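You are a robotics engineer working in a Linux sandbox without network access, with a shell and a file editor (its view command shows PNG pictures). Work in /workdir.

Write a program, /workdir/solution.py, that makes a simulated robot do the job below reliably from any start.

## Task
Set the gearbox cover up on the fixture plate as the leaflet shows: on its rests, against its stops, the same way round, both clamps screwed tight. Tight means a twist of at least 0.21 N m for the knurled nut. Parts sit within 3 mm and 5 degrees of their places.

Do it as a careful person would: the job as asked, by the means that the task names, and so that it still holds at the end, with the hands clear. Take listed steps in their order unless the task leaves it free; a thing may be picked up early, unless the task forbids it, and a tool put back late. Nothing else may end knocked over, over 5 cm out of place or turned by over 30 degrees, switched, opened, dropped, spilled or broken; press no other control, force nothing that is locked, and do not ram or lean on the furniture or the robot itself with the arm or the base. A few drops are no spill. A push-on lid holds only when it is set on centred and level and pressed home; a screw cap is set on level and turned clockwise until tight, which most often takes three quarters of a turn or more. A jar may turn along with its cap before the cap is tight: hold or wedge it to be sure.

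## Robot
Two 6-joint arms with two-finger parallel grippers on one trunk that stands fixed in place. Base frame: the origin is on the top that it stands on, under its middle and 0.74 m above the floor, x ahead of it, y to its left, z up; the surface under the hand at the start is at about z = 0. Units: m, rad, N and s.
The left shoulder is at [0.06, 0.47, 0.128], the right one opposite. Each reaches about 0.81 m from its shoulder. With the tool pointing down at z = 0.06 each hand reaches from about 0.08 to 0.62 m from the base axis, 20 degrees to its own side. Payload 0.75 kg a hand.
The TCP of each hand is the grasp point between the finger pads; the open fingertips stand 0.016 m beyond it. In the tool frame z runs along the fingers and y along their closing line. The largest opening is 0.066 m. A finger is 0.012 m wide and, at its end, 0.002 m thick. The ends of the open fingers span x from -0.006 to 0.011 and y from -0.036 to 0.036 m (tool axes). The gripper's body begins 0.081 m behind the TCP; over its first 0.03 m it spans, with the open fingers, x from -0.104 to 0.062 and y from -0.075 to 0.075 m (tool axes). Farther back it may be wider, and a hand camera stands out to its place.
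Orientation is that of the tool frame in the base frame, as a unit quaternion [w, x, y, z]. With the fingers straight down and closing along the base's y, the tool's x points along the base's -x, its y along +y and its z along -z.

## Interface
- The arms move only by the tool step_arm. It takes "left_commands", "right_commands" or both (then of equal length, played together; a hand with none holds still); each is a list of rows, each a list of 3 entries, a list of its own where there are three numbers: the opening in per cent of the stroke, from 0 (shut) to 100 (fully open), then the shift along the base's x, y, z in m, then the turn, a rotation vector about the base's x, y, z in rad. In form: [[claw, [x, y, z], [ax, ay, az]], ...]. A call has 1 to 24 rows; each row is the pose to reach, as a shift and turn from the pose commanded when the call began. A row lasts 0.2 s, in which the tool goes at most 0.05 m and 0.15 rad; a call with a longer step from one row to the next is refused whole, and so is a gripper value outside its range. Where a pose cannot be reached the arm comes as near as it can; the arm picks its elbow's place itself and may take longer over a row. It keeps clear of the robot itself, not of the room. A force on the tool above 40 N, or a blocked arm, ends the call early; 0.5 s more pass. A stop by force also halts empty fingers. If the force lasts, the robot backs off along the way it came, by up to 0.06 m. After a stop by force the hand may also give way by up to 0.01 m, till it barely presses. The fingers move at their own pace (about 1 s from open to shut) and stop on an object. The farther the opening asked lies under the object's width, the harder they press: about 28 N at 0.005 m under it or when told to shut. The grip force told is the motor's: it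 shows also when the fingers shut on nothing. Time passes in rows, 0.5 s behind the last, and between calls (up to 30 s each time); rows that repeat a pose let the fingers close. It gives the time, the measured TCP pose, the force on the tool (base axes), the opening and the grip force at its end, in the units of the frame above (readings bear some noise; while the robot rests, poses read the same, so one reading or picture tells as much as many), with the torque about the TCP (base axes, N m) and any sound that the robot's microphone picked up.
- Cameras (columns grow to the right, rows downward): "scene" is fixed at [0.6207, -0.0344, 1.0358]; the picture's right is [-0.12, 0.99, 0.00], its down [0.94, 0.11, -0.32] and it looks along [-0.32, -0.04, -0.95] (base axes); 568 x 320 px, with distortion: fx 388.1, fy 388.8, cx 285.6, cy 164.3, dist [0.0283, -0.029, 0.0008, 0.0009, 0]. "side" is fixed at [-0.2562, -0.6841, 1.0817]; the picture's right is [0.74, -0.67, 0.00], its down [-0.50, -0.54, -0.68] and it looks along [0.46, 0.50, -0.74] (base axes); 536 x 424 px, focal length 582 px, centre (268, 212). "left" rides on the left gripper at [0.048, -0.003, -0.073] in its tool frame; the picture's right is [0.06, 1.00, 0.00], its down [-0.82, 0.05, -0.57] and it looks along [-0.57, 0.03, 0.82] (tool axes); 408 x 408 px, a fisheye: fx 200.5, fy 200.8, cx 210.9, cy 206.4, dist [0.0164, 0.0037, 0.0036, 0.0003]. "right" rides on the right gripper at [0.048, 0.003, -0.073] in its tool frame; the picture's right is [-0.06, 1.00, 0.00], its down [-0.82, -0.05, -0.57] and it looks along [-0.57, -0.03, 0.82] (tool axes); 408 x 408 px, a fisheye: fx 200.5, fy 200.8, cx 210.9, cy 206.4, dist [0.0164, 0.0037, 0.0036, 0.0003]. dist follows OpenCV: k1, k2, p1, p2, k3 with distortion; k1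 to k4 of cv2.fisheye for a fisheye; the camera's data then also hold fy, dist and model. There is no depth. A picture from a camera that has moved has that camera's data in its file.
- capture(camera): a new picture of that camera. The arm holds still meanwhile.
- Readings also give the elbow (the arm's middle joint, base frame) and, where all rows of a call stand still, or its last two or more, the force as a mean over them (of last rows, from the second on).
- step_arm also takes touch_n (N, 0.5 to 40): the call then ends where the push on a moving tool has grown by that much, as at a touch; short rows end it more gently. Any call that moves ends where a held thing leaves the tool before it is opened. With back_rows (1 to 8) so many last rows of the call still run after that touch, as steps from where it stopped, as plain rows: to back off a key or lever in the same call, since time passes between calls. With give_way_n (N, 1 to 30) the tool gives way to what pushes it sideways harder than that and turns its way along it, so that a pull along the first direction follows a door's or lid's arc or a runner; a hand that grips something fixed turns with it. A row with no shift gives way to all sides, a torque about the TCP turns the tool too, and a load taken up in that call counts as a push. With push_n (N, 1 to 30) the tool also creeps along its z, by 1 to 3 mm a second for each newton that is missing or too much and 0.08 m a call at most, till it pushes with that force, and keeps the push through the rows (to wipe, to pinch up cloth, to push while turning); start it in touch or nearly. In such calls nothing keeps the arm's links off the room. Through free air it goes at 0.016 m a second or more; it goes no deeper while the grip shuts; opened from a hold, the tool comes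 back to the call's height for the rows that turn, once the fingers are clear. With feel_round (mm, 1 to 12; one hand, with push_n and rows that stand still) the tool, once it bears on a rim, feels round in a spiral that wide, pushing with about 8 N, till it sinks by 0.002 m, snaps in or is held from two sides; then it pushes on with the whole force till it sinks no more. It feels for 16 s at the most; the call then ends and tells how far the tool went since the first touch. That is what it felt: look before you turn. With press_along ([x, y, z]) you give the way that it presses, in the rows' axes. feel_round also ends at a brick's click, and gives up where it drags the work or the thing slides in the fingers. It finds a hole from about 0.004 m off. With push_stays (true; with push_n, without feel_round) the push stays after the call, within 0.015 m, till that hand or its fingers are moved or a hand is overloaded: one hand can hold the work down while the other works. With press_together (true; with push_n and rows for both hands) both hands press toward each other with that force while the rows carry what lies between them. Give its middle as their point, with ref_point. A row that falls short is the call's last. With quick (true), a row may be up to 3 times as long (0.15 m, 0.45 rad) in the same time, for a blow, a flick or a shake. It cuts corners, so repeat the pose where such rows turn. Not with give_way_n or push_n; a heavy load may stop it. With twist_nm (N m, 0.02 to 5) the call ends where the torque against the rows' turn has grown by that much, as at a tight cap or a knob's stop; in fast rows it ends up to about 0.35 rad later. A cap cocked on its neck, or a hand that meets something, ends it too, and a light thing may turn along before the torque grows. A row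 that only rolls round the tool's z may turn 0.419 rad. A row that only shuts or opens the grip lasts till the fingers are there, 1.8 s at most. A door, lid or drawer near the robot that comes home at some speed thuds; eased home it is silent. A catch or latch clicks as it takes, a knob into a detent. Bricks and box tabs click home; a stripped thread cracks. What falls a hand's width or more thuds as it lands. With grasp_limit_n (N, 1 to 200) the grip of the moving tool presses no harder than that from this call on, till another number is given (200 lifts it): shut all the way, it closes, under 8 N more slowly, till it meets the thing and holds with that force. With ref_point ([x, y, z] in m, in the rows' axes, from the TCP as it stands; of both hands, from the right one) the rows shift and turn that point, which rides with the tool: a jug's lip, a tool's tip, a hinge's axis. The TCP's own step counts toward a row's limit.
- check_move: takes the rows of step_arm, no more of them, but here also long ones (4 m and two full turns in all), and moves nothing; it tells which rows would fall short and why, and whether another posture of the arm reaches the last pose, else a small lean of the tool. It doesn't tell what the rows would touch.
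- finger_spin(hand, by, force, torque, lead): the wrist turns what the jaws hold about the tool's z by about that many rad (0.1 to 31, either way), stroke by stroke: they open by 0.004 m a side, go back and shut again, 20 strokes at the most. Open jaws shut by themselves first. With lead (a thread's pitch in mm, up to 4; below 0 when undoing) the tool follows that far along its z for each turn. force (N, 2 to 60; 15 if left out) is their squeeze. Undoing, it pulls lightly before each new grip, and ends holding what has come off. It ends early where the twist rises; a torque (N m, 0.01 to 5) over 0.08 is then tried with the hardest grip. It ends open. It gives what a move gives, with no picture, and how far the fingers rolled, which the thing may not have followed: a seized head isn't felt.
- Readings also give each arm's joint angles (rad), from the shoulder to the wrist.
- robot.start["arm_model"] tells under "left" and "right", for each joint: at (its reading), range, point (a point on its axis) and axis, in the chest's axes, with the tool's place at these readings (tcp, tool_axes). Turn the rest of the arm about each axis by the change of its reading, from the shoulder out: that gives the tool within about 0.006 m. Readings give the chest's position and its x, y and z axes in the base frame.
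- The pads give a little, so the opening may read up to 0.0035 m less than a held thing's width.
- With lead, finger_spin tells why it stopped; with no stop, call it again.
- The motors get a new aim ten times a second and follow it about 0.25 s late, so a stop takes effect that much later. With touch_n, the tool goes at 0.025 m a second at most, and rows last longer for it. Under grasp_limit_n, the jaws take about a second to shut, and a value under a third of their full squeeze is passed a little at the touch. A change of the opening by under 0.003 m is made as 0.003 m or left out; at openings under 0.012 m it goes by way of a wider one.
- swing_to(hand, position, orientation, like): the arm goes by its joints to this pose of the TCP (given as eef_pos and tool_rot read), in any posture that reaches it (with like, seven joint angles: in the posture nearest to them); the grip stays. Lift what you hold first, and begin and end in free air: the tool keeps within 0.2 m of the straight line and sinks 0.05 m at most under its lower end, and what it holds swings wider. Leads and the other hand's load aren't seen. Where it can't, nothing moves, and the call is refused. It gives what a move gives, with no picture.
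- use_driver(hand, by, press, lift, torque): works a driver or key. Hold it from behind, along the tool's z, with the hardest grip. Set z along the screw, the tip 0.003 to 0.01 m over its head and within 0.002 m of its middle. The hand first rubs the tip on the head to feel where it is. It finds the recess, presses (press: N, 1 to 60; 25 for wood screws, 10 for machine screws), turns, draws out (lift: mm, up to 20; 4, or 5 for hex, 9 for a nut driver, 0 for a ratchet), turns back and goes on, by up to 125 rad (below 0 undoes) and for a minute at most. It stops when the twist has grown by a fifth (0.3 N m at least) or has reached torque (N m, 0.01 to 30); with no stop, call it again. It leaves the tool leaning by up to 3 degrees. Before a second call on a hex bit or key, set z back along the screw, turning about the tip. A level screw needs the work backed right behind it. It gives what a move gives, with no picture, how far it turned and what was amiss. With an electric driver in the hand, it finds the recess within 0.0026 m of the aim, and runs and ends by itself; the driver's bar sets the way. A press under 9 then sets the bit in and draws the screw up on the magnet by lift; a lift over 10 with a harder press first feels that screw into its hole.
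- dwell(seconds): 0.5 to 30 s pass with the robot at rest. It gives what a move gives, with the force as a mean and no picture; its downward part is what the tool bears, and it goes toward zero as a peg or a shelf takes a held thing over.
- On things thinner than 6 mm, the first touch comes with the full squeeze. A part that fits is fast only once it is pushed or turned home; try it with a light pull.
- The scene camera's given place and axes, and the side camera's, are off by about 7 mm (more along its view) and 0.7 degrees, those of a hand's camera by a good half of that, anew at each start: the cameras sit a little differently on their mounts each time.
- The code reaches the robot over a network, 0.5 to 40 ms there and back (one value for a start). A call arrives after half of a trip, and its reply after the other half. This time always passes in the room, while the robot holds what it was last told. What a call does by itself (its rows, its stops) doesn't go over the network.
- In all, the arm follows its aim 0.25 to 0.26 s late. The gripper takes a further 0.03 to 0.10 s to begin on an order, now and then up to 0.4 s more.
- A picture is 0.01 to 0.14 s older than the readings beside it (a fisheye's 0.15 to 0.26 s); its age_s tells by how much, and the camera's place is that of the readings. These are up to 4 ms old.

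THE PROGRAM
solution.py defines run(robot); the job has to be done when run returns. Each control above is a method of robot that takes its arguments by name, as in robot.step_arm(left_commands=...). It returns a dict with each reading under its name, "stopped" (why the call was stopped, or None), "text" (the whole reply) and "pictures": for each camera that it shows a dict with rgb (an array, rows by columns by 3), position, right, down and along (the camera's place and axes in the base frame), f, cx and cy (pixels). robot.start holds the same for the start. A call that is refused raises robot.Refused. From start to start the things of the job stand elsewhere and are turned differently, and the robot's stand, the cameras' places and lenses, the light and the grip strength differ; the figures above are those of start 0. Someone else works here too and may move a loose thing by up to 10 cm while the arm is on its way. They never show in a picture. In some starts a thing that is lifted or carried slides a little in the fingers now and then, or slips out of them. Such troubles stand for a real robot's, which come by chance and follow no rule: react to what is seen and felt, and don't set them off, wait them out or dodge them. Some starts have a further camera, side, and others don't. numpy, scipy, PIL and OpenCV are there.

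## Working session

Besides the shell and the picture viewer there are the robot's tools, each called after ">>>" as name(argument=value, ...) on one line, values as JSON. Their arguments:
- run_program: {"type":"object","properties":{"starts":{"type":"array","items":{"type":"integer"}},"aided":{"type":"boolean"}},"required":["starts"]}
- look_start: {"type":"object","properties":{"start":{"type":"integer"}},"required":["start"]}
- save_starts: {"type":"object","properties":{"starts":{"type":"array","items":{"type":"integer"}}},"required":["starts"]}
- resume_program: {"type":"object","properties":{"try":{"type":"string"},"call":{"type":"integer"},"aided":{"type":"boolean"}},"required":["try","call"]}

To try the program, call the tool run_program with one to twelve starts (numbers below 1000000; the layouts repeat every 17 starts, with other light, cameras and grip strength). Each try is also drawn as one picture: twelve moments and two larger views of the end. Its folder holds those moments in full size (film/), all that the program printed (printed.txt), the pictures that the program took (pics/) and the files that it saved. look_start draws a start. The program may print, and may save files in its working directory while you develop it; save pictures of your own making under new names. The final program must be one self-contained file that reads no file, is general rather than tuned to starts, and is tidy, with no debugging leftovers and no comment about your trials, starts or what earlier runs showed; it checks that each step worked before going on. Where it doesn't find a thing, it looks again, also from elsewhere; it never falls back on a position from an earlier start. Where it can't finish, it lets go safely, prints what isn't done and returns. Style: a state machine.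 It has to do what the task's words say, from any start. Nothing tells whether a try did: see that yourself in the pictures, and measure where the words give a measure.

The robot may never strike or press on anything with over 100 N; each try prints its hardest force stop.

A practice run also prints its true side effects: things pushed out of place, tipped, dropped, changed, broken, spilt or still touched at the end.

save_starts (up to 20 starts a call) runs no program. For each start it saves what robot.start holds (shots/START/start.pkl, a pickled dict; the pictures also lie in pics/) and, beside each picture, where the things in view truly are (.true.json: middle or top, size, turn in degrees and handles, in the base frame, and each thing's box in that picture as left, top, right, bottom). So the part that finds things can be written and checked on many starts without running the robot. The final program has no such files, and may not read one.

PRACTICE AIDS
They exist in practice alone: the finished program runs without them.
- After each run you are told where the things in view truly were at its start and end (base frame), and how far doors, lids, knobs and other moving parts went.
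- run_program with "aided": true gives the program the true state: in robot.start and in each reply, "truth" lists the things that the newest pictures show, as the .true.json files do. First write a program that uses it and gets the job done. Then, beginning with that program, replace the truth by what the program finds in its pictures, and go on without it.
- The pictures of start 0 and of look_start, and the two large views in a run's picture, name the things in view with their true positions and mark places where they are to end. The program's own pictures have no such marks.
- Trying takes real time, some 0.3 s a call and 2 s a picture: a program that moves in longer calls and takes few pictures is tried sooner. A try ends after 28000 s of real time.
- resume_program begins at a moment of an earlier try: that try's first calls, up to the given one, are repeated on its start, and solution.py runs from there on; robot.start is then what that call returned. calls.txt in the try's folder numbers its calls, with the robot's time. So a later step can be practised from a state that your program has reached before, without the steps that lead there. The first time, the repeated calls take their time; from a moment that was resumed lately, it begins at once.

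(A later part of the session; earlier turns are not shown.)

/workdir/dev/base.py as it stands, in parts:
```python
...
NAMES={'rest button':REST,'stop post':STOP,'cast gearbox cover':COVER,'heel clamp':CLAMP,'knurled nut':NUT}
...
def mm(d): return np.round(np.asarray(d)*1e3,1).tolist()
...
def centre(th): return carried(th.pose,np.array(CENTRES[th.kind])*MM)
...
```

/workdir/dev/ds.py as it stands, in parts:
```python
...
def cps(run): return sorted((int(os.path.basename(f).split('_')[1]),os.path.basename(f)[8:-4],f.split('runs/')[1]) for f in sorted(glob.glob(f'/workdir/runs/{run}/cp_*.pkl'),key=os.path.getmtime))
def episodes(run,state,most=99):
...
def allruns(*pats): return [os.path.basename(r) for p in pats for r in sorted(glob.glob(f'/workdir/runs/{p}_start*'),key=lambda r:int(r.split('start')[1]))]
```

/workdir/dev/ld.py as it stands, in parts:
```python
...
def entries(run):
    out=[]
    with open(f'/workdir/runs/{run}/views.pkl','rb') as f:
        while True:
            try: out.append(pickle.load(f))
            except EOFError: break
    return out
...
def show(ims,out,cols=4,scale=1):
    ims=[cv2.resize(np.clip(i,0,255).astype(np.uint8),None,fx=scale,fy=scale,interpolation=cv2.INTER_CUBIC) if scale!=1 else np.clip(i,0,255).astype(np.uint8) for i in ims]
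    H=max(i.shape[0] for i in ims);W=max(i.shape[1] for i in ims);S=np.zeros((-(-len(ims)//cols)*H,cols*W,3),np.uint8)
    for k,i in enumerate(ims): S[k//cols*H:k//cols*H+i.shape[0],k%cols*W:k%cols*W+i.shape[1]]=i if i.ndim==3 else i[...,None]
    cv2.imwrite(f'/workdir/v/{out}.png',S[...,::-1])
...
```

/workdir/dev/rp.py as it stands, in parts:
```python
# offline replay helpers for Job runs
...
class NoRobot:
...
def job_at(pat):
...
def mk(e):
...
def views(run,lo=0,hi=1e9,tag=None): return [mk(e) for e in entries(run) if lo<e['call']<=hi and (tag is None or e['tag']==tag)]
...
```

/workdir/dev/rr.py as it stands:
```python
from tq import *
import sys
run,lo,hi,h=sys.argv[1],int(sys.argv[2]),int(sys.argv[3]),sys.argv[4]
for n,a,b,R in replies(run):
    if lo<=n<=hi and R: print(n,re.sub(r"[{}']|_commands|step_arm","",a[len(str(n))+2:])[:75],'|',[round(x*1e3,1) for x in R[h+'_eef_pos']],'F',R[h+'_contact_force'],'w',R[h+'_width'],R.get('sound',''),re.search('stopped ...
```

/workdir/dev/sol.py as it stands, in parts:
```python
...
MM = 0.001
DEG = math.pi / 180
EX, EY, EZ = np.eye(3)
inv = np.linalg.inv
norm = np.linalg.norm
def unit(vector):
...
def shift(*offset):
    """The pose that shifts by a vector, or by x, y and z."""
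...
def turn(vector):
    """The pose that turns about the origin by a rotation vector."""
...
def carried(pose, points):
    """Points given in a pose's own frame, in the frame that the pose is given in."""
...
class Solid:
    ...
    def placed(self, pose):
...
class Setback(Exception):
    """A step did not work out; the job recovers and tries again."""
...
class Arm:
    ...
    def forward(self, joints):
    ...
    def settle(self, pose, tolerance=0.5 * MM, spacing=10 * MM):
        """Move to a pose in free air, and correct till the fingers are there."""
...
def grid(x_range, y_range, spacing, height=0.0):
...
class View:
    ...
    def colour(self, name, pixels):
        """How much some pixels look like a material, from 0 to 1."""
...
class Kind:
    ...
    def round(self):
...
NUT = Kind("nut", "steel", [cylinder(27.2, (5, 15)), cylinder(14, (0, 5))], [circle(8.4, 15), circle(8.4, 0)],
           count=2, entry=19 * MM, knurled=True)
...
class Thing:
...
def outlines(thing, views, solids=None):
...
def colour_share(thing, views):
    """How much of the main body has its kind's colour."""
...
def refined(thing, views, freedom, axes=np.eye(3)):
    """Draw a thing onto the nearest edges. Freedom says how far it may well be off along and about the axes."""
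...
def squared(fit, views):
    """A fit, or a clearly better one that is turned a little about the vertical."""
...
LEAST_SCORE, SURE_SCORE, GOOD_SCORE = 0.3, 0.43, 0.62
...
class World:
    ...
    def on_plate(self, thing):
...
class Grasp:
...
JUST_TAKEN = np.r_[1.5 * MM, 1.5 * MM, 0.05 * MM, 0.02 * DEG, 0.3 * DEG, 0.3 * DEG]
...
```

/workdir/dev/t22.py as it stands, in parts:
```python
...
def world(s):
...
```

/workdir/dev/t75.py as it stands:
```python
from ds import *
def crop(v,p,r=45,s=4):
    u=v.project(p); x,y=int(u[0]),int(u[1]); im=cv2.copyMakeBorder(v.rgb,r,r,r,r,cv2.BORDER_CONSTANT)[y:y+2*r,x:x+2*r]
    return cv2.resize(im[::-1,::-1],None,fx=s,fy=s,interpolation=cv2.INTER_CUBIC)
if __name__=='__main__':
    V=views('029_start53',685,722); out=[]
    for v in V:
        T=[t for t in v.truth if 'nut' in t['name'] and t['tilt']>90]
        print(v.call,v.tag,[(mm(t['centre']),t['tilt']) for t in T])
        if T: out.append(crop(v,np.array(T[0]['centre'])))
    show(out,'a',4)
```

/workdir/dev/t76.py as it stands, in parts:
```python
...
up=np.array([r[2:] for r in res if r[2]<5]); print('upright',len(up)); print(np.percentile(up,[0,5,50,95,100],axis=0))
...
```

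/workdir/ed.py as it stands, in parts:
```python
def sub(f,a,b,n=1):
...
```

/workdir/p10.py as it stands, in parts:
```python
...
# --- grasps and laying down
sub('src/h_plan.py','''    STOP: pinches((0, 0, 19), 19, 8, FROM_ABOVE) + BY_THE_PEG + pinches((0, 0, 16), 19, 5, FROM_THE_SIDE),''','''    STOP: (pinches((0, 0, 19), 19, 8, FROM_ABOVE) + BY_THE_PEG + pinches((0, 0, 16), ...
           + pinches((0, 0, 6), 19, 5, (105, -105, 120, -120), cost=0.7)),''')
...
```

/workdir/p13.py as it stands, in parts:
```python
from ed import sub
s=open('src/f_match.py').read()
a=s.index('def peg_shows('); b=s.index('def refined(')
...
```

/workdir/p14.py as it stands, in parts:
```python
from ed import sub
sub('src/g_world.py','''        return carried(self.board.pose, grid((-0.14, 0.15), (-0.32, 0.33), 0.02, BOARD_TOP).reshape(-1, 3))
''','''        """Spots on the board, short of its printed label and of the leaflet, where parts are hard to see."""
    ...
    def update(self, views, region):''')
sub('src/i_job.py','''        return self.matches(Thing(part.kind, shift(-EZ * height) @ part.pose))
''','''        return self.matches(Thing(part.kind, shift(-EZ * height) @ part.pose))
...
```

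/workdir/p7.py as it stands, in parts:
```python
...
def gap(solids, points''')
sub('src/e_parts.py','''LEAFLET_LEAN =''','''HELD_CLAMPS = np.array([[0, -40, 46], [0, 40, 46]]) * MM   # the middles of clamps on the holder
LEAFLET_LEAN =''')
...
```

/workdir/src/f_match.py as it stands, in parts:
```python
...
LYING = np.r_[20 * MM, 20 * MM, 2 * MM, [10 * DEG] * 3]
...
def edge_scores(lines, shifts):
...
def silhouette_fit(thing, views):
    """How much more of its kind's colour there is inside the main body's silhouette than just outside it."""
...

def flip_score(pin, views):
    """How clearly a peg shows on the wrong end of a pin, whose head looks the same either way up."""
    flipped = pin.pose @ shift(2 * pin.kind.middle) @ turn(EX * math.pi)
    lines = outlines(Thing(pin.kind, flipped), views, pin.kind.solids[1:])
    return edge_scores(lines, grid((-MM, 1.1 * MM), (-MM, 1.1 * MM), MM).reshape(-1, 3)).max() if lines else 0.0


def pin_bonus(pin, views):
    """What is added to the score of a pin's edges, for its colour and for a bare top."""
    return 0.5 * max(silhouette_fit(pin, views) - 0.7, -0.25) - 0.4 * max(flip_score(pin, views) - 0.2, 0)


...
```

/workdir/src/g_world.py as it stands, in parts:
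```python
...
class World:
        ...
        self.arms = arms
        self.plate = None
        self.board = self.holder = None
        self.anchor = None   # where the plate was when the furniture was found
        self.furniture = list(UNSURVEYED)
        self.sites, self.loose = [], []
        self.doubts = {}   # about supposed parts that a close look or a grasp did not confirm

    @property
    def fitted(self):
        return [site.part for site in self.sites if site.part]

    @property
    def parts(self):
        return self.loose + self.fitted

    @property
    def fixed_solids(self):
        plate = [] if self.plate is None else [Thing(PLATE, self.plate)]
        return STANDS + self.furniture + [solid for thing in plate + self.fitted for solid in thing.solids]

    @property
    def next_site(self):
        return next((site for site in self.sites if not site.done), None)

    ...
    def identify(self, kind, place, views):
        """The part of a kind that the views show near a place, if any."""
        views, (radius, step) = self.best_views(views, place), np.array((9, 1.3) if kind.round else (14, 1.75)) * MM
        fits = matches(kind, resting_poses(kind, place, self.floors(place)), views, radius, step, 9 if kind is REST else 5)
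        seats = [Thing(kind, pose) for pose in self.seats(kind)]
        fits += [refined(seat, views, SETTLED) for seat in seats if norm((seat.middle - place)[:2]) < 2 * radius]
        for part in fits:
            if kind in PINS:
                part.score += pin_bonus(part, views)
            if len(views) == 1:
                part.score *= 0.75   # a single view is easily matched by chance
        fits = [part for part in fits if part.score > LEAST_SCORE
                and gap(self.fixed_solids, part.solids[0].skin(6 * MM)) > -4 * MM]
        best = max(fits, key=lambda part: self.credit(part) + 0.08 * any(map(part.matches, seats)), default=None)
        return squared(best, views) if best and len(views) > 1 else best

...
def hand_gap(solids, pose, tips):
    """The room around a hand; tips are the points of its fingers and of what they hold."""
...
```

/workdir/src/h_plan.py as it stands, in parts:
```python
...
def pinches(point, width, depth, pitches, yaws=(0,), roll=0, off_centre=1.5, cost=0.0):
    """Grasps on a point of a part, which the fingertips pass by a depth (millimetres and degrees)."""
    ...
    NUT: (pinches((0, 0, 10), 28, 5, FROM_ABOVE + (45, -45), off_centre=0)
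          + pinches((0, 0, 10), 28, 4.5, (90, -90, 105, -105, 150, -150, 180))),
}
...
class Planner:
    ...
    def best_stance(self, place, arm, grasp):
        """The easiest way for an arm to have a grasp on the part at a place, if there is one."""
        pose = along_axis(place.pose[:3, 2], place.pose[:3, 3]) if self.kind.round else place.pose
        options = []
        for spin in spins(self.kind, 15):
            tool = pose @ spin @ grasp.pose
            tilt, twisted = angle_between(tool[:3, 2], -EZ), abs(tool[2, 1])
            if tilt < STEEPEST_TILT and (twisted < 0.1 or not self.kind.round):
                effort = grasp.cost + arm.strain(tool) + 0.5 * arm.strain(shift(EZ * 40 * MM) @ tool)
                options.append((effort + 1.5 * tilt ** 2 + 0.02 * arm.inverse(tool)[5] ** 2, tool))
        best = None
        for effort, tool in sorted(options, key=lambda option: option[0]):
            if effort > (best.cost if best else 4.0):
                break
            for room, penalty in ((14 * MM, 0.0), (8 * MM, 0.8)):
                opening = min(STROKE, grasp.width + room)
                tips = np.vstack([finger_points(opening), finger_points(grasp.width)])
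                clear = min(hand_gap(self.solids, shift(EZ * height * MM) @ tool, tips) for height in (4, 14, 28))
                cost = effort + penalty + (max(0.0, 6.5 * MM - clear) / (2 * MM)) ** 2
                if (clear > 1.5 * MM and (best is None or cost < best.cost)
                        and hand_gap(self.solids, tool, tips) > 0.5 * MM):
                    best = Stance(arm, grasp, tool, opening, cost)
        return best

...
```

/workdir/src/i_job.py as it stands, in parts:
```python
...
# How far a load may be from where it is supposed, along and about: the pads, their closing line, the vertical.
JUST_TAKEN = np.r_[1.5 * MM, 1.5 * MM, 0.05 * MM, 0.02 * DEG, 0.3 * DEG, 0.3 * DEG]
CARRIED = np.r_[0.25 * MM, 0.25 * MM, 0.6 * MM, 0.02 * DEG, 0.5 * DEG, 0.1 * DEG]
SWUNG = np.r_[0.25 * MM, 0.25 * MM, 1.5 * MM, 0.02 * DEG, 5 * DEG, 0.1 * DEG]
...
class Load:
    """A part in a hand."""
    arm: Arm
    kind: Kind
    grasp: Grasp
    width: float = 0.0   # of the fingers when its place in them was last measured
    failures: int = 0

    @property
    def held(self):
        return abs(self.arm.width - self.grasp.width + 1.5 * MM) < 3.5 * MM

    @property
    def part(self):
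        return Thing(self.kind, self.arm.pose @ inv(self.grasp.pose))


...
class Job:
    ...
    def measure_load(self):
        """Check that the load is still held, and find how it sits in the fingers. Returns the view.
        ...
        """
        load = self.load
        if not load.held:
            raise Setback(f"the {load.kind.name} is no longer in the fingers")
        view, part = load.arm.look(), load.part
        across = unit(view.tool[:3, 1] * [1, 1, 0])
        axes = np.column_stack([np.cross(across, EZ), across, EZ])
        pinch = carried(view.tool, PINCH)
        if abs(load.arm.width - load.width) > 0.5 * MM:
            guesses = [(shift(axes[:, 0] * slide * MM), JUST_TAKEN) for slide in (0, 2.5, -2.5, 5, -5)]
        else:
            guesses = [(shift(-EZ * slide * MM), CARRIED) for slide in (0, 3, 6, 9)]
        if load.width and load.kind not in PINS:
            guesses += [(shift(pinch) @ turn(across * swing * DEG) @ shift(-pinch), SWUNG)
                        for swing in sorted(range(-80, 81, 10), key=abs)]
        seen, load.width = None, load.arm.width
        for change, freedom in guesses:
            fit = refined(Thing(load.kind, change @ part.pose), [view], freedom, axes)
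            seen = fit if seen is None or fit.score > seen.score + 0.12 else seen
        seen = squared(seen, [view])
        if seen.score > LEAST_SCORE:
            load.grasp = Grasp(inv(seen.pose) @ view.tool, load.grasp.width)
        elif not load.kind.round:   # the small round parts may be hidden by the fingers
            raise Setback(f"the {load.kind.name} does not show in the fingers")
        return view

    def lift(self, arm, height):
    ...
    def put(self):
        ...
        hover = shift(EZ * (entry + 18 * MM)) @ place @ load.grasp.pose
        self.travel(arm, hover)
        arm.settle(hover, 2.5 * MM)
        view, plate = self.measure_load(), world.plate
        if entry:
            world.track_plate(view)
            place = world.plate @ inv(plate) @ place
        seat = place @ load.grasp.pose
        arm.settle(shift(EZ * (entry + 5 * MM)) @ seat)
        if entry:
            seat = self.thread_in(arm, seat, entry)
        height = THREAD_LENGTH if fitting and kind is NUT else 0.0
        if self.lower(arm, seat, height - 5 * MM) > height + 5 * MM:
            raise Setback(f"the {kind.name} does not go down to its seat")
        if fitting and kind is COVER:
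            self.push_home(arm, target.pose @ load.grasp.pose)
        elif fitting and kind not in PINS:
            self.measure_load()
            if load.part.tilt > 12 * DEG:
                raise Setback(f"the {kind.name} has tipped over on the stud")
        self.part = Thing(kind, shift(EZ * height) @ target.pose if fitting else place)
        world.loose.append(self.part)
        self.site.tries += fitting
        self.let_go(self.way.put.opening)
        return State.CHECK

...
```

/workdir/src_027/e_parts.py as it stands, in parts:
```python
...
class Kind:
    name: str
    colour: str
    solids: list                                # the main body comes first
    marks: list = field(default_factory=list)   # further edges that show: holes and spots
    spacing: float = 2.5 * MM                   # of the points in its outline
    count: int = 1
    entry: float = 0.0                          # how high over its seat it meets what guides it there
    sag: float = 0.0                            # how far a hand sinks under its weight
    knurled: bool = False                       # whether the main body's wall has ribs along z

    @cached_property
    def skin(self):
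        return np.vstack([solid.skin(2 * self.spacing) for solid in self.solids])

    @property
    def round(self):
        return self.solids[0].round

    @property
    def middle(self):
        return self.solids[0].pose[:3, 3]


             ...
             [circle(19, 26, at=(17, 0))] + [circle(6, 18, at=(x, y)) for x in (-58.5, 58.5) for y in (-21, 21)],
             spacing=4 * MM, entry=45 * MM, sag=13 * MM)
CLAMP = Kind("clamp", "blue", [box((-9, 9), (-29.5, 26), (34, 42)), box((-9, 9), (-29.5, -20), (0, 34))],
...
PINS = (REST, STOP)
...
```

```bash
cd /workdir/dev && cat > t79.py <<'E'
from ds import *
import sys
rows=[]
for run in allruns(*sys.argv[1:]):
    E=entries(run); C=cps(run); C.sort()
    for k,(c,name,f) in enumerate(C):
        if name!='PUT' or C[k-1][1]!='CARRY' or C[k-2][1]!='PICK' and C[k-3][1]!='PICK': continue
        j=job_at(f)
        if not hasattr(j,'frame'): continue
        a=[e for e in E if e['call']<=c and e['tag']=='PICK'][-1:]; b=[e for e in E if e['call']>c and e['tag']=='PUT'][:1]
        if not a or not b or a[0]['arm']!=b[0]['arm']: continue
        loc=[]
        for e in a+b:
            A=FA(e['arm'],e['nominal'],e['offset'],e['mount'],e['width'],e['foot']); tool=A.forward(e['joints'])
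            T=[carried(inv(tool),carried(j.frame,t['centre'])) for t in e['truth'] if NAMES.get(t['name']) is j.load.kind]
            p=centre(Thing(j.load.kind,inv(j.load.grasp.pose))); T.sort(key=lambda q:norm(q-p))
            loc.append(T[0] if T and norm(T[0]-p)<.015 else None)
        if loc[0] is None or loc[1] is None: continue
        rows.append((run,c,j.load.kind.name,j.load.grasp.slant/DEG,(loc[1]-loc[0])*1e3,a[0]['width']*1e3,b[0]['width']*1e3))
import collections
print(collections.Counter(r[2] for r in rows))
for r in rows:
    if norm(r[4])>2.2 and r[3]<50: print(r[0][1:],r[1],r[2],'slant %.0f'%r[3],np.round(r[4],1),'w %.1f %.1f'%r[5:])
E
time python t79.py 026 027 028 029
```

```text
Counter({'rest': 112, 'stop': 92, 'nut': 91, 'clamp': 70, 'cover': 56})
26_start5 92 rest slant 8 [-4.6  1.   0.4] w 14.7 14.7
26_start5 130 rest slant 0 [-4.4  0.9 -1.4] w 14.7 14.7
26_start5 198 rest slant 8 [-4.4 -0.4  0. ] w 14.7 14.7
26_start5 233 stop slant 0 [-2.8  1.4  0.9] w 17.6 17.6
26_start5 268 stop slant 1 [-5.6  0.1 -0.6] w 17.6 17.6
26_start5 355 cover slant 16 [-0.2  2.8 -0.8] w 54.7 54.7
26_start5 395 clamp slant 0 [ 3.  -0.2 -0.1] w 17.0 17.0
26_start5 425 clamp slant 0 [ 2.7 -0.1  0.7] w 17.0 17.0
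26_start5 453 nut slant 0 [ 3.8 -1.5  1.4] w 25.6 25.3
26_start5 582 nut slant 0 [1.6 2.6 1.2] w 26.9 26.9
26_start6 92 rest slant 16 [-1.9  2.2  0.3] w 14.6 14.6
26_start6 170 rest slant 16 [-3.  -0.9  0.2] w 14.6 14.6
26_start6 203 stop slant 8 [-4.1  0.2 -0. ] w 17.6 17.6
26_start6 459 cover slant 0 [-1.9  0.7 -1.7] w 54.6 54.6
26_start10 911 nut slant 45 [-0.6  0.9  2. ] w 25.1 25.1
26_start12 92 rest slant 0 [-1.9 -0.9 -1.6] w 14.7 14.7
26_start12 440 cover slant 0 [-1.  -1.5  5.1] w 54.7 54.7
26_start24 92 rest slant 16 [-0.7 -0.7  2.5] w 14.4 14.4
26_start26 90 rest slant 0 [-2.2  1.  -0.7] w 14.8 14.8
26_start26 262 stop slant 0 [-3.  -0.1 -0.5] w 17.4 17.4
26_start35 245 stop slant 0 [0.2 0.8 4.5] w 17.4 17.7
27_start6 110 rest slant 16 [-2.2  2.1  1.5] w 14.6 14.6
27_start6 190 rest slant 16 [-3.  -1.3  0.5] w 14.6 14.6
27_start6 220 stop slant 8 [-2.6  1.1 -0.3] w 17.6 17.6
27_start6 382 cover slant 0 [-1.   0.4 -1.9] w 54.6 54.6
27_start16 152 rest slant 0 [-1.5  0.4  1.6] w 14.7 14.7
27_start38 312 stop slant 0 [ 1.6 -0.2  1.5] w 17.4 17.4
27_start38 477 nut slant 0 [ 2.2  1.5 -0.4] w 25.1 25.1
27_start44 145 rest slant 0 [-2.2  0.3 -0.7] w 14.5 14.5
27_start44 347 stop slant 0 [-2.7 -0.1 -0.8] w 17.3 17.5
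27_start44 416 cover slant 0 [-0.9 -3.1 -1.3] w 54.5 54.5
27_start44 548 nut slant 16 [ 1.3 -2.4  0.1] w 24.8 24.8
27_start44 741 nut slant 45 [-1.2  2.1  0.9] w 25.1 25.1
28_start16 180 rest slant 17 [ 0.4 -0.2  3.7] w 14.7 14.7
28_start16 579 nut slant 30 [-1.7  3.5  2.5] w 26.5 26.5
28_start17 113 rest slant 0 [-2.4  0.4  0. ] w 14.5 14.5
28_start17 371 cover slant 0 [ 0.  -2.3 -0.6] w 54.8 54.8
28_start27 261 stop slant 8 [0.5 1.1 2. ] w 17.5 17.5
28_start27 469 nut slant 45 [-0.4  2.1  2.2] w 25.0 25.0
28_start27 594 nut slant 45 [-0.6  2.1  3.2] w 25.0 25.0
28_start29 314 stop slant 16 [-0.1 -2.3  0.9] w 17.5 17.5
28_start29 403 cover slant 0 [-0.7  2.1  0.1] w 54.7 54.7
28_start50 112 rest slant 0 [ 0.2  2.3 -0.2] w 14.6 14.6
28_start50 439 cover slant 16 [ 0.2 -0.   5.6] w 54.7 54.7
29_start52 601 nut slant 0 [0.6 0.5 2.7] w 25.2 25.0
29_start53 429 cover slant 16 [1.3 0.1 3.7] w 54.8 54.8
29_start53 704 nut slant 0 [-1.8  1.1  2.8] w 27.8 25.2
29_start55 142 rest slant 0 [-2.8 -0.1  0.2] w 14.5 14.5
29_start55 370 cover slant 16 [ 0.6 -1.3  5.1] w 54.5 54.5
29_start56 249 stop slant 0 [ 2.8  0.6 -0.1] w 17.5 17.5
29_start56 284 stop slant 0 [ 2.7 -0.7 -0.5] w 17.5 17.5
29_start56 416 clamp slant 0 [-2.3 -0.1 -0.5] w 16.9 16.9
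29_start56 476 nut slant 0 [-2.8 -1.8  0.8] w 25.0 25.0
29_start56 595 nut slant 0 [-2.7  0.   0.5] w 25.2 25.2
29_start57 109 rest slant 16 [-2.3  2.7 -0.6] w 14.6 14.6
29_start57 252 stop slant 8 [-4.1  0.8 -0.6] w 17.8 17.8
29_start57 388 cover slant 0 [-3.1  1.3 -1.5] w 54.8 54.8
real	0m1.865s
user	0m1.338s
sys	0m0.548s
```

```bash
cd /workdir/dev && cat > t80.py <<'E'
from ds import *
from t75 import crop
run='029_start56'
j=job_at(run+'/cp_0595_CARRY.pkl'); V=views(run,587,598); out=[]
for v in V[1:]:
    p=Thing(NUT,v.tool@inv(j.load.grasp.pose))
    across = unit(v.tool[:3, 1] * [1, 1, 0]); axes = np.column_stack([np.cross(across, EZ), across, EZ])
    for s in (0,1.25,-1.25,2.5,-2.5,5,-5):
        f=refined(Thing(NUT,shift(axes[:,0]*s*MM)@p.pose),[v],JUST_TAKEN,axes); print(v.call,s,'%.2f'%f.score,mm(carried(inv(v.tool),f.middle)),'%.2f'%colour_share(f,[v]))
    im=v.rgb.copy()
    for l in outlines(p,[v]):
        for u in l.pixels: im[int(round(u[1])),int(round(u[0]))]=(255,0,0)
    v.rgb=im; out.append(crop(v,p.middle,50,5))
show(out,'a',4)
E
python t80.py
```

```text
594 0 0.06 [0.2, -0.1, 10.8] 0.13
594 1.25 0.25 [-2.6, 0.0, 10.8] 0.10
594 -1.25 0.07 [1.5, -0.5, 10.8] 0.13
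594 2.5 0.25 [-2.9, 0.1, 10.8] 0.09
594 -2.5 0.07 [2.6, -0.6, 10.8] 0.10
594 5 0.24 [-3.2, 0.2, 10.8] 0.09
594 -5 0.08 [5.3, -0.7, 10.8] 0.08
598 0 0.09 [0.9, -0.1, 10.8] 0.78
598 1.25 0.67 [-2.5, 0.2, 10.8] 0.82
598 -1.25 0.11 [1.6, -0.1, 10.8] 0.75
598 2.5 0.69 [-2.7, 0.2, 10.8] 0.81
598 -2.5 0.02 [2.5, -0.5, 10.8] 0.68
598 5 0.68 [-3.1, 0.3, 10.8] 0.80
598 -5 0.13 [5.0, -0.6, 10.9] 0.62
```

View /workdir/v/a.png

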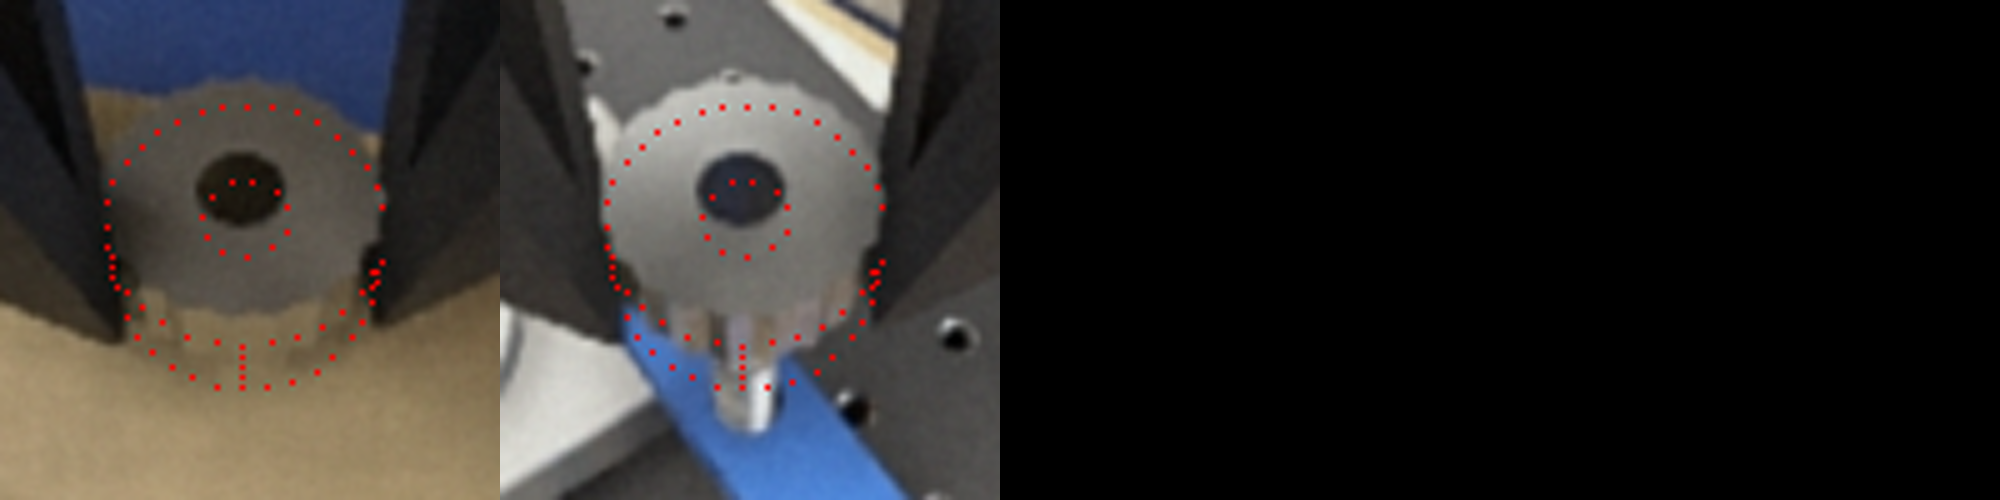

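```bash
cd /workdir && cp -r src src_029 && python - <<'E'
from ed import sub
sub('src/f_match.py','''def flip_score(pin, views):
    """How clearly a peg shows on the wrong end of a pin, whose head looks the same either way up."""
    flipped = pin.pose @ shift(2 * pin.kind.middle) @ turn(EX * math.pi)
    lines = outlines(Thing(pin.kind, flipped), views, pin.kind.solids[1:])
    return edge_scores(lines, grid((-MM, 1.1 * MM), (-MM, 1.1 * MM), MM).reshape(-1, 3)).max() if lines else 0.0


def pin_bonus(pin, views):
    """What is added to the score of a pin's edges, for its colour and for a bare top."""
    return 0.5 * max(silhouette_fit(pin, views) - 0.7, -0.25) - 0.4 * max(flip_score(pin, views) - 0.2, 0)
''','''def flip_score(part, views):
    """How clearly the peg or collar shows on the wrong end of a round part, whose head looks alike either way up."""
    lines = outlines(part.flipped, views, part.kind.solids[1:])
    return edge_scores(lines, grid((-MM, 1.1 * MM), (-MM, 1.1 * MM), MM).reshape(-1, 3)).max() if lines else 0.0


def bonus(part, views):
    """What is added to the score of a round part's edges, for a bare top and for a pin's colour."""
    wrong_end = max(flip_score(part, views) - 0.2, 0)
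    if part.kind is NUT:
        return -0.7 * wrong_end * math.cos(part.tilt) ** 2
    return 0.5 * max(silhouette_fit(part, views) - 0.7, -0.25) - 0.4 * wrong_end
''')
sub('src/e_parts.py','''    @property
    def solids(self):
        return [solid.placed(self.pose) for solid in self.kind.solids]
''','''    @property
    def solids(self):
        return [solid.placed(self.pose) for solid in self.kind.solids]

    @property
    def flipped(self):
        """A round part with its head in the same place, but the other way up."""
        return Thing(self.kind, self.pose @ shift(2 * self.kind.middle) @ turn(EX * math.pi))
''')
sub('src/g_world.py','''        for part in fits:
            if kind in PINS:
                part.score += pin_bonus(part, views)
''','''        if kind.round and fits:
            fits.append(refined(max(fits, key=lambda part: part.score).flipped, views, LYING))
        for part in fits:
            if kind.round:
                part.score += bonus(part, views)
''')
sub('src/h_plan.py','''          + pinches((0, 0, 10), 28, 4.5, (90, -90, 105, -105, 150, -150, 180))),''',
'''          + pinches((0, 0, 10), 28, 4.5, (90, -90, 105, -105)) + pinches((0, 0, 10), 28, 3, (180, 150, -150))
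          + pinches((0, 0, 2), 14, 2, (180, 165, -165), cost=2.0)),''')
sub('src/h_plan.py',"and hand_gap(self.solids, tool, tips) > 0.5 * MM):","and hand_gap(self.solids, tool, tips) > -1.5 * MM):")
E
python build.py - && cd dev && python t76.py 028 029 | cut -c1-110 | tail -24; awk '/^#353 INSPECT/,/^#410 /' ../runs/029_start55/log.txt | cut -c1-150
```

```text
28_start37 581 true 90 | fit t91 s0.62 flip 0.35 free 0.63 | flipped t89 s0.49 flip 0.55 dz -0.2
28_start50 652 true 53 | fit t53 s0.67 flip 0.21 free 0.67 | flipped t127 s0.46 flip 0.47 dz -1.7
29_start43 579 true 52 | fit t50 s0.64 flip 0.28 free 0.64 | flipped t128 s0.50 flip 0.21 dz -1.3
29_start51 574 true 90 | fit t88 s0.58 flip 0.42 free 0.59 | flipped t92 s0.50 flip 0.53 dz -1.2
29_start51 681 true 180 | fit t180 s0.46 flip 0.00 free 0.45 | flipped t2 s0.41 flip 0.41 dz -0.6
29_start51 734 true 180 | fit t180 s0.71 flip 0.00 free 0.71 | flipped t2 s0.67 flip 0.70 dz -0.7
29_start51 788 true 180 | fit t180 s0.70 flip 0.00 free 0.69 | flipped t1 s0.64 flip 0.68 dz -0.7
29_start51 840 true 180 | fit t180 s0.42 flip 0.00 free 0.42 | flipped t2 s0.35 flip 0.46 dz -0.5
29_start51 1127 true 180 | fit t180 s0.64 flip 0.00 free 0.65 | flipped t1 s0.68 flip 0.48 dz -0.5
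29_start53 620 true 90 | fit t90 s0.63 flip 0.33 free 0.63 | flipped t90 s0.51 flip 0.46 dz -0.5
29_start53 685 true 170 | fit t171 s0.68 flip 0.00 free 0.67 | flipped t9 s0.68 flip 0.55 dz -0.3
29_start53 833 true 180 | fit t180 s0.63 flip 0.00 free 0.63 | flipped t1 s0.67 flip 0.50 dz -0.1
29_start53 894 true 180 | fit t180 s0.62 flip 0.00 free 0.62 | flipped t1 s0.66 flip 0.50 dz -0.1
29_start53 971 true 180 | fit t180 s0.61 flip 0.00 free 0.62 | flipped t0 s0.66 flip 0.51 dz 0.9
29_start53 1047 true 180 | fit t180 s0.64 flip 0.00 free 0.64 | flipped t2 s0.67 flip 0.57 dz 0.8
29_start53 1109 true 180 | fit t180 s0.63 flip 0.00 free 0.63 | flipped t2 s0.66 flip 0.53 dz 0.8
29_start53 1174 true 180 | fit t180 s0.65 flip 0.00 free 0.64 | flipped t1 s0.66 flip 0.56 dz 0.8
29_start55 786 true 180 | fit t180 s0.75 flip 0.00 free 0.76 | flipped t1 s0.76 flip 0.61 dz -0.9
29_start55 837 true 180 | fit t180 s0.75 flip 0.00 free 0.76 | flipped t1 s0.76 flip 0.61 dz -1.1
29_start55 890 true 180 | fit t180 s0.74 flip 0.00 free 0.75 | flipped t1 s0.74 flip 0.62 dz -1.1
29_start55 944 true 180 | fit t180 s0.73 flip 0.00 free 0.74 | flipped t2 s0.73 flip 0.60 dz -1.0
29_start55 998 true 180 | fit t180 s0.75 flip 0.00 free 0.75 | flipped t1 s0.73 flip 0.62 dz -1.0
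29_start56 669 true 23 | fit t23 s0.76 flip 0.24 free 0.79 | flipped t159 s0.53 flip 0.00 dz 0.3
29_start60 570 true 53 | fit t52 s0.69 flip 0.24 free 0.70 | flipped t128 s0.52 flip 0.31 dz -1.7
#353 INSPECT 6s cpu t=784 cover <- cover(462,198,20 t0 s0.79) L16>L16 site 1.8 err[0.8, -0.0, -0.4] t0/0
    #364+1 grip left 66 -> 66.1 
    #365+1 settle [0.5, 0.2, 0.9, -0.1, -0.0, 0.1]
    #366+1 settle [-0.7, -0.2, 0.6, 0.1, -0.0, -0.0]
    #367+1 grip left 0 -> 54.5 
    #369 in hand [3.7, -0.2, 10.6] change [-0.2, -0.2, 0.0, 0.0, -0.0, 0.0] err[1.8, 0.8, -0.5] t0/0
#362 PICK 0s cpu t=800 
#370 CARRY 0s cpu t=800 cover <- cover(462,198,20 t0 s0.79) L16>L16 site 1.6
    #372+1 settle [0.0, -1.2, 0.4, -0.4, -0.1, -0.2]
    #374 in hand [4.6, -0.3, 13.7] change [0.9, -0.0, 3.1, -0.0, 0.0, -0.0] err[-0.5, -0.1, 1.4] t1/0
#370 PUT SETBACK 1s cpu t=815 
#381 RECOVER 0s cpu t=817 
#384 CARRY 0s cpu t=817 cover <- cover(462,198,20 t0 s0.79) L16>L16 site 1.6
    #385+1 settle [-0.8, 0.8, -0.6, 0.2, 0.2, 0.1]
    #387 in hand [4.8, -0.3, 13.9] change [0.1, -0.0, 0.2, -0.0, 0.0, -0.0] err[-0.6, -0.2, 1.4] t0/1
    #387+8 settle [-0.5, -0.5, -0.3, -0.0, -0.1, -0.1]
    #395+1 lower aim 32 at [0.2, 1.3, 30.9, 0.1, 0.1, 0.1] F [13.2, -18.1, -1.6]
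    #396+1 lower aim -5 at [0.6, -2.8, 6.9, -1.2, -0.6, 0.0] F [6.2, -7.0, 14.0]
#384 PUT SETBACK 1s cpu t=835 
#397 RECOVER 0s cpu t=838 
#400 CARRY 4s cpu t=838 cover <- cover(462,198,20 t0 s0.79) L16>L16 stage[226.6, 4.4, 21.0] 2.6
    #401+1 settle [1.2, -0.3, -2.3, 0.2, -0.2, 0.1]
    #403 in hand [6.5, -0.3, 19.8] change [1.7, 0.0, 5.9, 0.0, 0.0, 0.0] err[-0.7, 1.4, 0.1] t0/1
    #403+1 settle [-0.1, -0.0, -0.5, -0.1, 0.2, 0.2]
    #404+1 lower aim -5 at [0.5, -1.8, 0.3, -0.4, -0.2, 0.3] F [0.3, -0.7, 11.5]
    #406+1 grip left 66 -> 65.5 
#400 PUT 1s cpu t=853 
    #408+1 grip left 66 -> 65.5 
    #410 plate [-0.7, 1.5, -0.0]
    #410 sought 0.83 [0.3, -1.6, -0.4] tilt 0.0 yaw 0.1
#408 CHECK 0s cpu t=854 
#410 CHOOSE 0s cpu t=854 cover <- cover(226,2,20 t0 s0.83) L16>L16 stage[226.6, 4.4, 21.0] 2.6
```

```bash
cd /workdir/dev && python rr.py 029_start55 371 396 left | cut -c1-170
```

```text
371  left: 24 rows claw 0 to [-63.3, -191.1, 67.4, -6.7, -13.1, -136.5] | [406.7, -4.8, 146.2] F [-8.9, 11.3, -5.7] w 0.0545  
372  left: 6 rows claw 0 to [-18.3, -46.2, -8.6, -3.8, -9.5, -28.0] | [389.3, -52.2, 140.0] F [-0.6, 2.0, -1.0] w 0.0545  
373  left: 2 rows claw 0 to [1.4, 2.8, 27.4, -2.2, -1.3, 0.3] | [388.9, -51.3, 142.6] F [-3.4, 4.6, -8.0] w 0.0545  
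375  left: 2 rows claw 0 to [-0.8, 0.6, -13.3, 0.4, 0.4, 0.0] | [388.2, -51.4, 126.4] F [12.5, -19.1, -1.0] w 0.0545  
376  left: 2 rows claw 0 to [0.1, -0.3, 2.2, -0.3, -0.2, 0.0] | [388.7, -51.6, 127.3] F [8.5, -13.3, -2.5] w 0.0545  
377  left: 2 rows claw 0 to [-1.3, -1.3, 2.7, -0.2, -0.6, -0.2] | [390.0, -51.7, 127.8] F [8.8, -13.5, -2.5] w 0.0545  
378  left: 2 rows claw 0 to [-0.9, -0.5, 3.2, -0.4, -0.0, -0.0] | [388.4, -51.9, 131.6] F [8.4, -10.5, -5.2] w 0.0545  
379  left: 2 rows claw 0 to [3.2, -0.4, -24.3, 1.9, 1.5, 0.1] | [387.5, -52.1, 130.8] F [-9.5, 13.6, -6.8] w 0.0545  
380  left: 2 rows claw 0 to [1.2, 0.2, 1.0, 0.0, -0.3, 0.0] | [388.5, -53.0, 135.0] F [-11.0, 16.3, -7.9] w 0.0545  
381  left: 2 rows claw 0 to [-1.3, 2.8, -7.7, 1.0, 0.6, 0.0] | [387.8, -50.7, 125.4] F [4.7, -6.9, -0.2] w 0.0545  
382 swing_to hand: left, position: [0.3888268749593792, -0.05208308011871947, 0 | [387.5, -50.9, 125.6] F [2.7, -4.3, -3.5] w 0.0545  
383  left: 7 rows claw 0 to [-8.3, 10.8, 45.8, -1.3, -1.0, -0.6] | [381.2, -42.5, 154.9] F [2.5, -4.5, -7.6] w 0.0545  
385  left: 5 rows claw 0 to [11.5, -12.1, -37.0, 1.4, 0.6, 0.2] | [389.3, -52.7, 147.0] F [-12.2, 16.5, -8.4] w 0.0545  
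386  left: 2 rows claw 0 to [-2.5, -0.9, -0.5, 0.2, 0.1, -0.3] | [389.8, -53.2, 147.1] F [2.4, -3.0, 0.3] w 0.0545  
388  left: 3 rows claw 0 to [-1.9, 1.1, 13.7, -2.1, -0.9, 0.4] | [390.3, -53.2, 133.9] F [14.9, -20.6, 0.1] w 0.0545  
389  left: 2 rows claw 0 to [-0.5, 0.3, 0.1, -0.0, 0.1, 0.0] | [389.4, -52.1, 134.3] F [14.1, -20.3, -0.5] w 0.0545  
390  left: 2 rows claw 0 to [1.3, -2.2, -25.5, 1.9, 1.4, -0.1] | [388.3, -52.5, 136.0] F [-12.1, 16.1, -6.6] w 0.0545  
391  left: 2 rows claw 0 to [1.5, 0.2, -1.6, 0.2, -0.4, 0.1] | [390.4, -53.2, 134.9] F [1.9, -2.9, 1.0] w 0.0545  
392  left: 2 rows claw 0 to [-3.0, 2.3, 26.3, -1.9, -0.9, -0.1] | [389.7, -52.2, 134.9] F [9.2, -13.6, -2.7] w 0.0545  
393  left: 2 rows claw 0 to [0.5, -1.5, -29.3, 2.2, 1.7, -0.0] | [388.4, -52.1, 132.4] F [0.3, -1.7, 0.3] w 0.0545  
394  left: 2 rows claw 0 to [1.4, 2.2, 28.7, -2.3, -1.6, 0.2] | [388.2, -52.0, 133.3] F [2.4, -3.8, -6.0] w 0.0545  
395  left: 2 rows claw 0 to [1.1, 0.5, -0.1, 0.1, -0.4, 0.1] | [389.8, -52.1, 133.9] F [13.3, -19.7, 0.8] w 0.0545  
396  left: 11 rows claw 0 to [-0.7, -2.3, -18.3, 0.0, -0.1, 0.1] | [389.9, -51.4, 114.5] F [13.2, -18.1, -1.6] w 0.0545  
```

```bash
cd /workdir && python - <<'E'
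from ed import sub
sub('src/i_job.py','''        if abs(load.arm.width - load.width) > 0.5 * MM:
            guesses = [(shift(axes[:, 0] * slide * MM), JUST_TAKEN) for slide in (0, 2.5, -2.5, 5, -5)]
        else:
            guesses = [(shift(-EZ * slide * MM), CARRIED) for slide in (0, 3, 6, 9)]
        if load.width and load.kind not in PINS:
            guesses += [(shift(pinch) @ turn(across * swing * DEG) @ shift(-pinch), SWUNG)
                        for swing in sorted(range(-80, 81, 10), key=abs)]
        seen, load.width = None, load.arm.width
        for change, freedom in guesses:
            fit = refined(Thing(load.kind, change @ part.pose), [view], freedom, axes)
            seen = fit if seen is None or fit.score > seen.score + 0.12 else seen
        seen = squared(seen, [view])
        if seen.score > LEAST_SCORE:
            load.grasp = Grasp(inv(seen.pose) @ view.tool, load.grasp.width)
        elif not load.kind.round:   # the small round parts may be hidden by the fingers
            raise Setback(f"the {load.kind.name} does not show in the fingers")
        return view
''','''        shifted = [(shift(axes[:, 0] * slide * MM), SHIFTED) for slide in (0, 2.5, -2.5, 5, -5)]
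        slid = [(shift(-EZ * slide * MM), SLID) for slide in (0, 3, 6, 9)]
        guesses = shifted + slid if abs(load.arm.width - load.width) > 0.5 * MM else slid + shifted
        if load.width and load.kind not in PINS:
            guesses += [(shift(pinch + EZ * rise * MM) @ turn(across * swing * DEG) @ shift(-pinch), SWUNG)
                        for swing in sorted(range(-80, 81, 10), key=abs) for rise in (0, 3, 6)]
        seen = None
        for change, freedom in guesses:
            fit = refined(Thing(load.kind, change @ part.pose), [view], freedom, axes)
            seen = fit if seen is None or fit.score > seen.score + 0.12 else seen
        seen = squared(seen, [view])
        load.shows = seen.score > LEAST_SCORE
        if load.shows:
            load.grasp, load.width = Grasp(inv(seen.pose) @ view.tool, load.grasp.width), load.arm.width
        elif not load.kind.round:   # the small round parts may be hidden by the fingers
            raise Setback(f"the {load.kind.name} does not show in the fingers")
        return view
''')
sub('src/i_job.py','JUST_TAKEN = np.r_','SHIFTED = np.r_')
sub('src/i_job.py','CARRIED = np.r_','SLID = np.r_')
sub('src/i_job.py','''    failures: int = 0

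    @property
    def held''','''    shows: bool = False  # in the last picture
    failures: int = 0

    @property
    def held''')
sub('src/i_job.py',"            if load.part.tilt > 12 * DEG:\n","            if not load.shows or load.part.tilt > 12 * DEG:\n")
sub('src/i_job.py',"arm.settle(shift(EZ * (entry + 5 * MM)) @ seat)\n","arm.settle(shift(EZ * (entry + 5 * MM)) @ seat, kind.play)\n")
sub('src/e_parts.py','''    sag: float = 0.0 ''','''    play: float = 0.5 * MM                      # how far off it may be there
    sag: float = 0.0 ''')
sub('src/e_parts.py',"entry=45 * MM, sag=13 * MM)","entry=45 * MM, play=1.1 * MM, sag=13 * MM)")
E
python build.py - && cd dev && cat > t81.py <<'E'
from ds import *
import sys,collections
R=collections.defaultdict(list)
for run in allruns(*sys.argv[1:]):
    for c,j,es,truth in episodes(run,'PUT'):
        if not j.world.on_plate(j.way.target): continue
        load=j.load; old=[l for l in open(f'/workdir/runs/{run}/log.txt') if 'in hand' in l]
        for k,e in enumerate(es):
            v=mk(e)
            if v.arm.name!=load.arm.name: continue
            class A: pose=v.tool; width=v.arm.width; name=v.arm.name; look=staticmethod(lambda:v)
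            load.arm=A; t0=time.time(); g=load.grasp.pose
            try: j.measure_load()
            except Setback as s: print(run,c,s); continue
            T=[t for t in v.truth if NAMES.get(t['name']) is load.kind]
            if not T: continue
            p=carried(inv(j.frame),centre(load.part)); t=min(T,key=lambda t:norm(p-t['centre'])); err=(p-t['centre'])*1e3
            o=[l for l in old if l.strip().startswith('#%d '%v.call)]
            oe=np.array(eval(o[0].split('err')[1].split(' t')[0])) if o and 'err' in o[0] else err*np.nan
            R[load.kind.name].append([norm(err[:2]),norm(oe[:2]),time.time()-t0,load.shows])
            if norm(err-oe)>1.2 or not load.shows and load.kind is NUT: print(run[1:],v.call,load.kind.name,k,'new',np.round(err,1),'old',oe,'t%.0f/%d'%(load.part.tilt/DEG,t['tilt']),load.shows)
for k,X in R.items(): print(k,len(X),np.nanmean(X,0),np.nanpercentile(np.array(X)[:,:2],95,axis=0))
E
time python t81.py 027 028 029
```

```text
27_start47 518 clamp 1 new [0.  1.6 0.1] old [ 0.1  1.4 -2.8] t12/10 True
27_start47 529 clamp 0 new [ 0.6 -1.5 -1.9] old [ 0.2  0.8 -1.9] t0/3 True
27_start47 538 clamp 1 new [-0.2 -0.5 -2.7] old [-0.6  1.8 -2.7] t0/2 True
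28_start27 383 cover 0 new [0.  0.7 0.5] old [-0.   0.7 -1.6] t0/0 True
28_start43 363 rest 0 new [ -0.8   0.5 -17.2] old [  3.4  -3.5 -17.2] t0/158 True
29_start51 623 nut 1 new [-0.5 -0.6 -5.9] old [-0.5 -0.6 -5.9] t1/48 False
29_start53 714 nut 1 new [-0.6  0.  -5.7] old [-0.1  1.  -7.3] t27/152 True
29_start56 598 nut 0 new [ 0.6  0.8 -0.7] old [-1.5 -1.5 -0.7] t0/0 True
29_start56 609 nut 0 new [-1.9 -1.9  3.5] old [-1.  -1.  -3.5] t31/25 True
29_start56 617 nut 1 new [-1.4 -2.1  3.5] old [-0.5 -1.1 -3.7] t30/23 True
rest 102 [0.79 0.83 0.09 1.  ] [1.52 1.56]
stop 84 [0.77 0.77 0.09 1.  ] [1.34 1.34]
cover 31 [0.65 0.66 0.85 1.  ] [1.04 1.02]
clamp 98 [0.66 0.67 0.71 1.  ] [1.33 1.31]
nut 97 [0.84 0.83 0.61 0.99] [1.7  1.56]
real	2m56.968s
user	2m56.413s
sys	0m0.572s
```

```bash
cd /workdir && git status 2>/dev/null | head -1; cd dev && cat > t82.py <<'E'
import glob,re,numpy as np,collections
R=collections.defaultdict(list)
for d in sorted(glob.glob('/workdir/runs/02[7-9]_start*')):
    L=open(d+'/log.txt').read().split('\n'); kind=None; S=[]
    for l in L:
        m=re.match(r'#\d+ CARRY.*?t=\d+ (\w+).* (site|stage)',l)
        if m: kind=m.group(1)+' '+m.group(2); S=[]
        m=re.match(r'    #\d+ sought ([\d.-]+)',l)
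        if m: S.append(float(m.group(1)))
        if re.match(r'#\d+ CHECK',l) and S:
            if 'SETBACK' in l or len(S)>1 or S[0]<.55: print(d[-12:],l[:22],kind,S)
            if 'SETBACK' not in l: R[kind].append(S[0])
            S=[]
for k,v in R.items(): print(k,len(v),np.percentile(v,[0,5,25,50]))
E
python t82.py
```

```text
/028_start16 #126 CHECK 0s cpu t=29 rest site [0.4]
/028_start17 #159 CHECK 0s cpu t=36 rest site [0.49]
/028_start29 #211 CHECK 0s cpu t=47 rest site [0.52]
/028_start37 #130 CHECK 0s cpu t=30 rest site [0.5]
/028_start37 #175 CHECK 0s cpu t=42 rest site [0.33]
/028_start43 #374 CHECK 0s cpu t=93 rest site [0.84, 0.84]
/028_start43 #579 CHECK SETBACK 1s  cover stage [0.82, 0.8]
/029_start51 #626 CHECK SETBACK 1s  nut site [0.07, 0.07]
/029_start53 #129 CHECK 0s cpu t=30 rest site [0.42]
/029_start53 #246 CHECK 0s cpu t=58 rest site [0.53]
/029_start53 #717 CHECK 0s cpu t=16 nut site [0.5]
/029_start56 #620 CHECK SETBACK 1s  nut site [0.36, 0.58]
/029_start60 #174 CHECK 0s cpu t=42 rest site [0.48]
rest site 48 [0.33   0.441  0.5875 0.86  ]
stop site 48 [0.9    0.9235 0.94   0.95  ]
cover site 15 [0.85  0.85  0.855 0.86 ]
clamp site 30 [0.8    0.8245 0.85   0.86  ]
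nut site 28 [0.5   0.641 0.76  0.8  ]
nut stage 11 [0.69 0.78 0.87 0.88]
rest stage 10 [0.86   0.869  0.8825 0.89  ]
cover stage 7 [0.82  0.823 0.84  0.85 ]
stop stage 2 [0.9   0.902 0.91  0.92 ]
```

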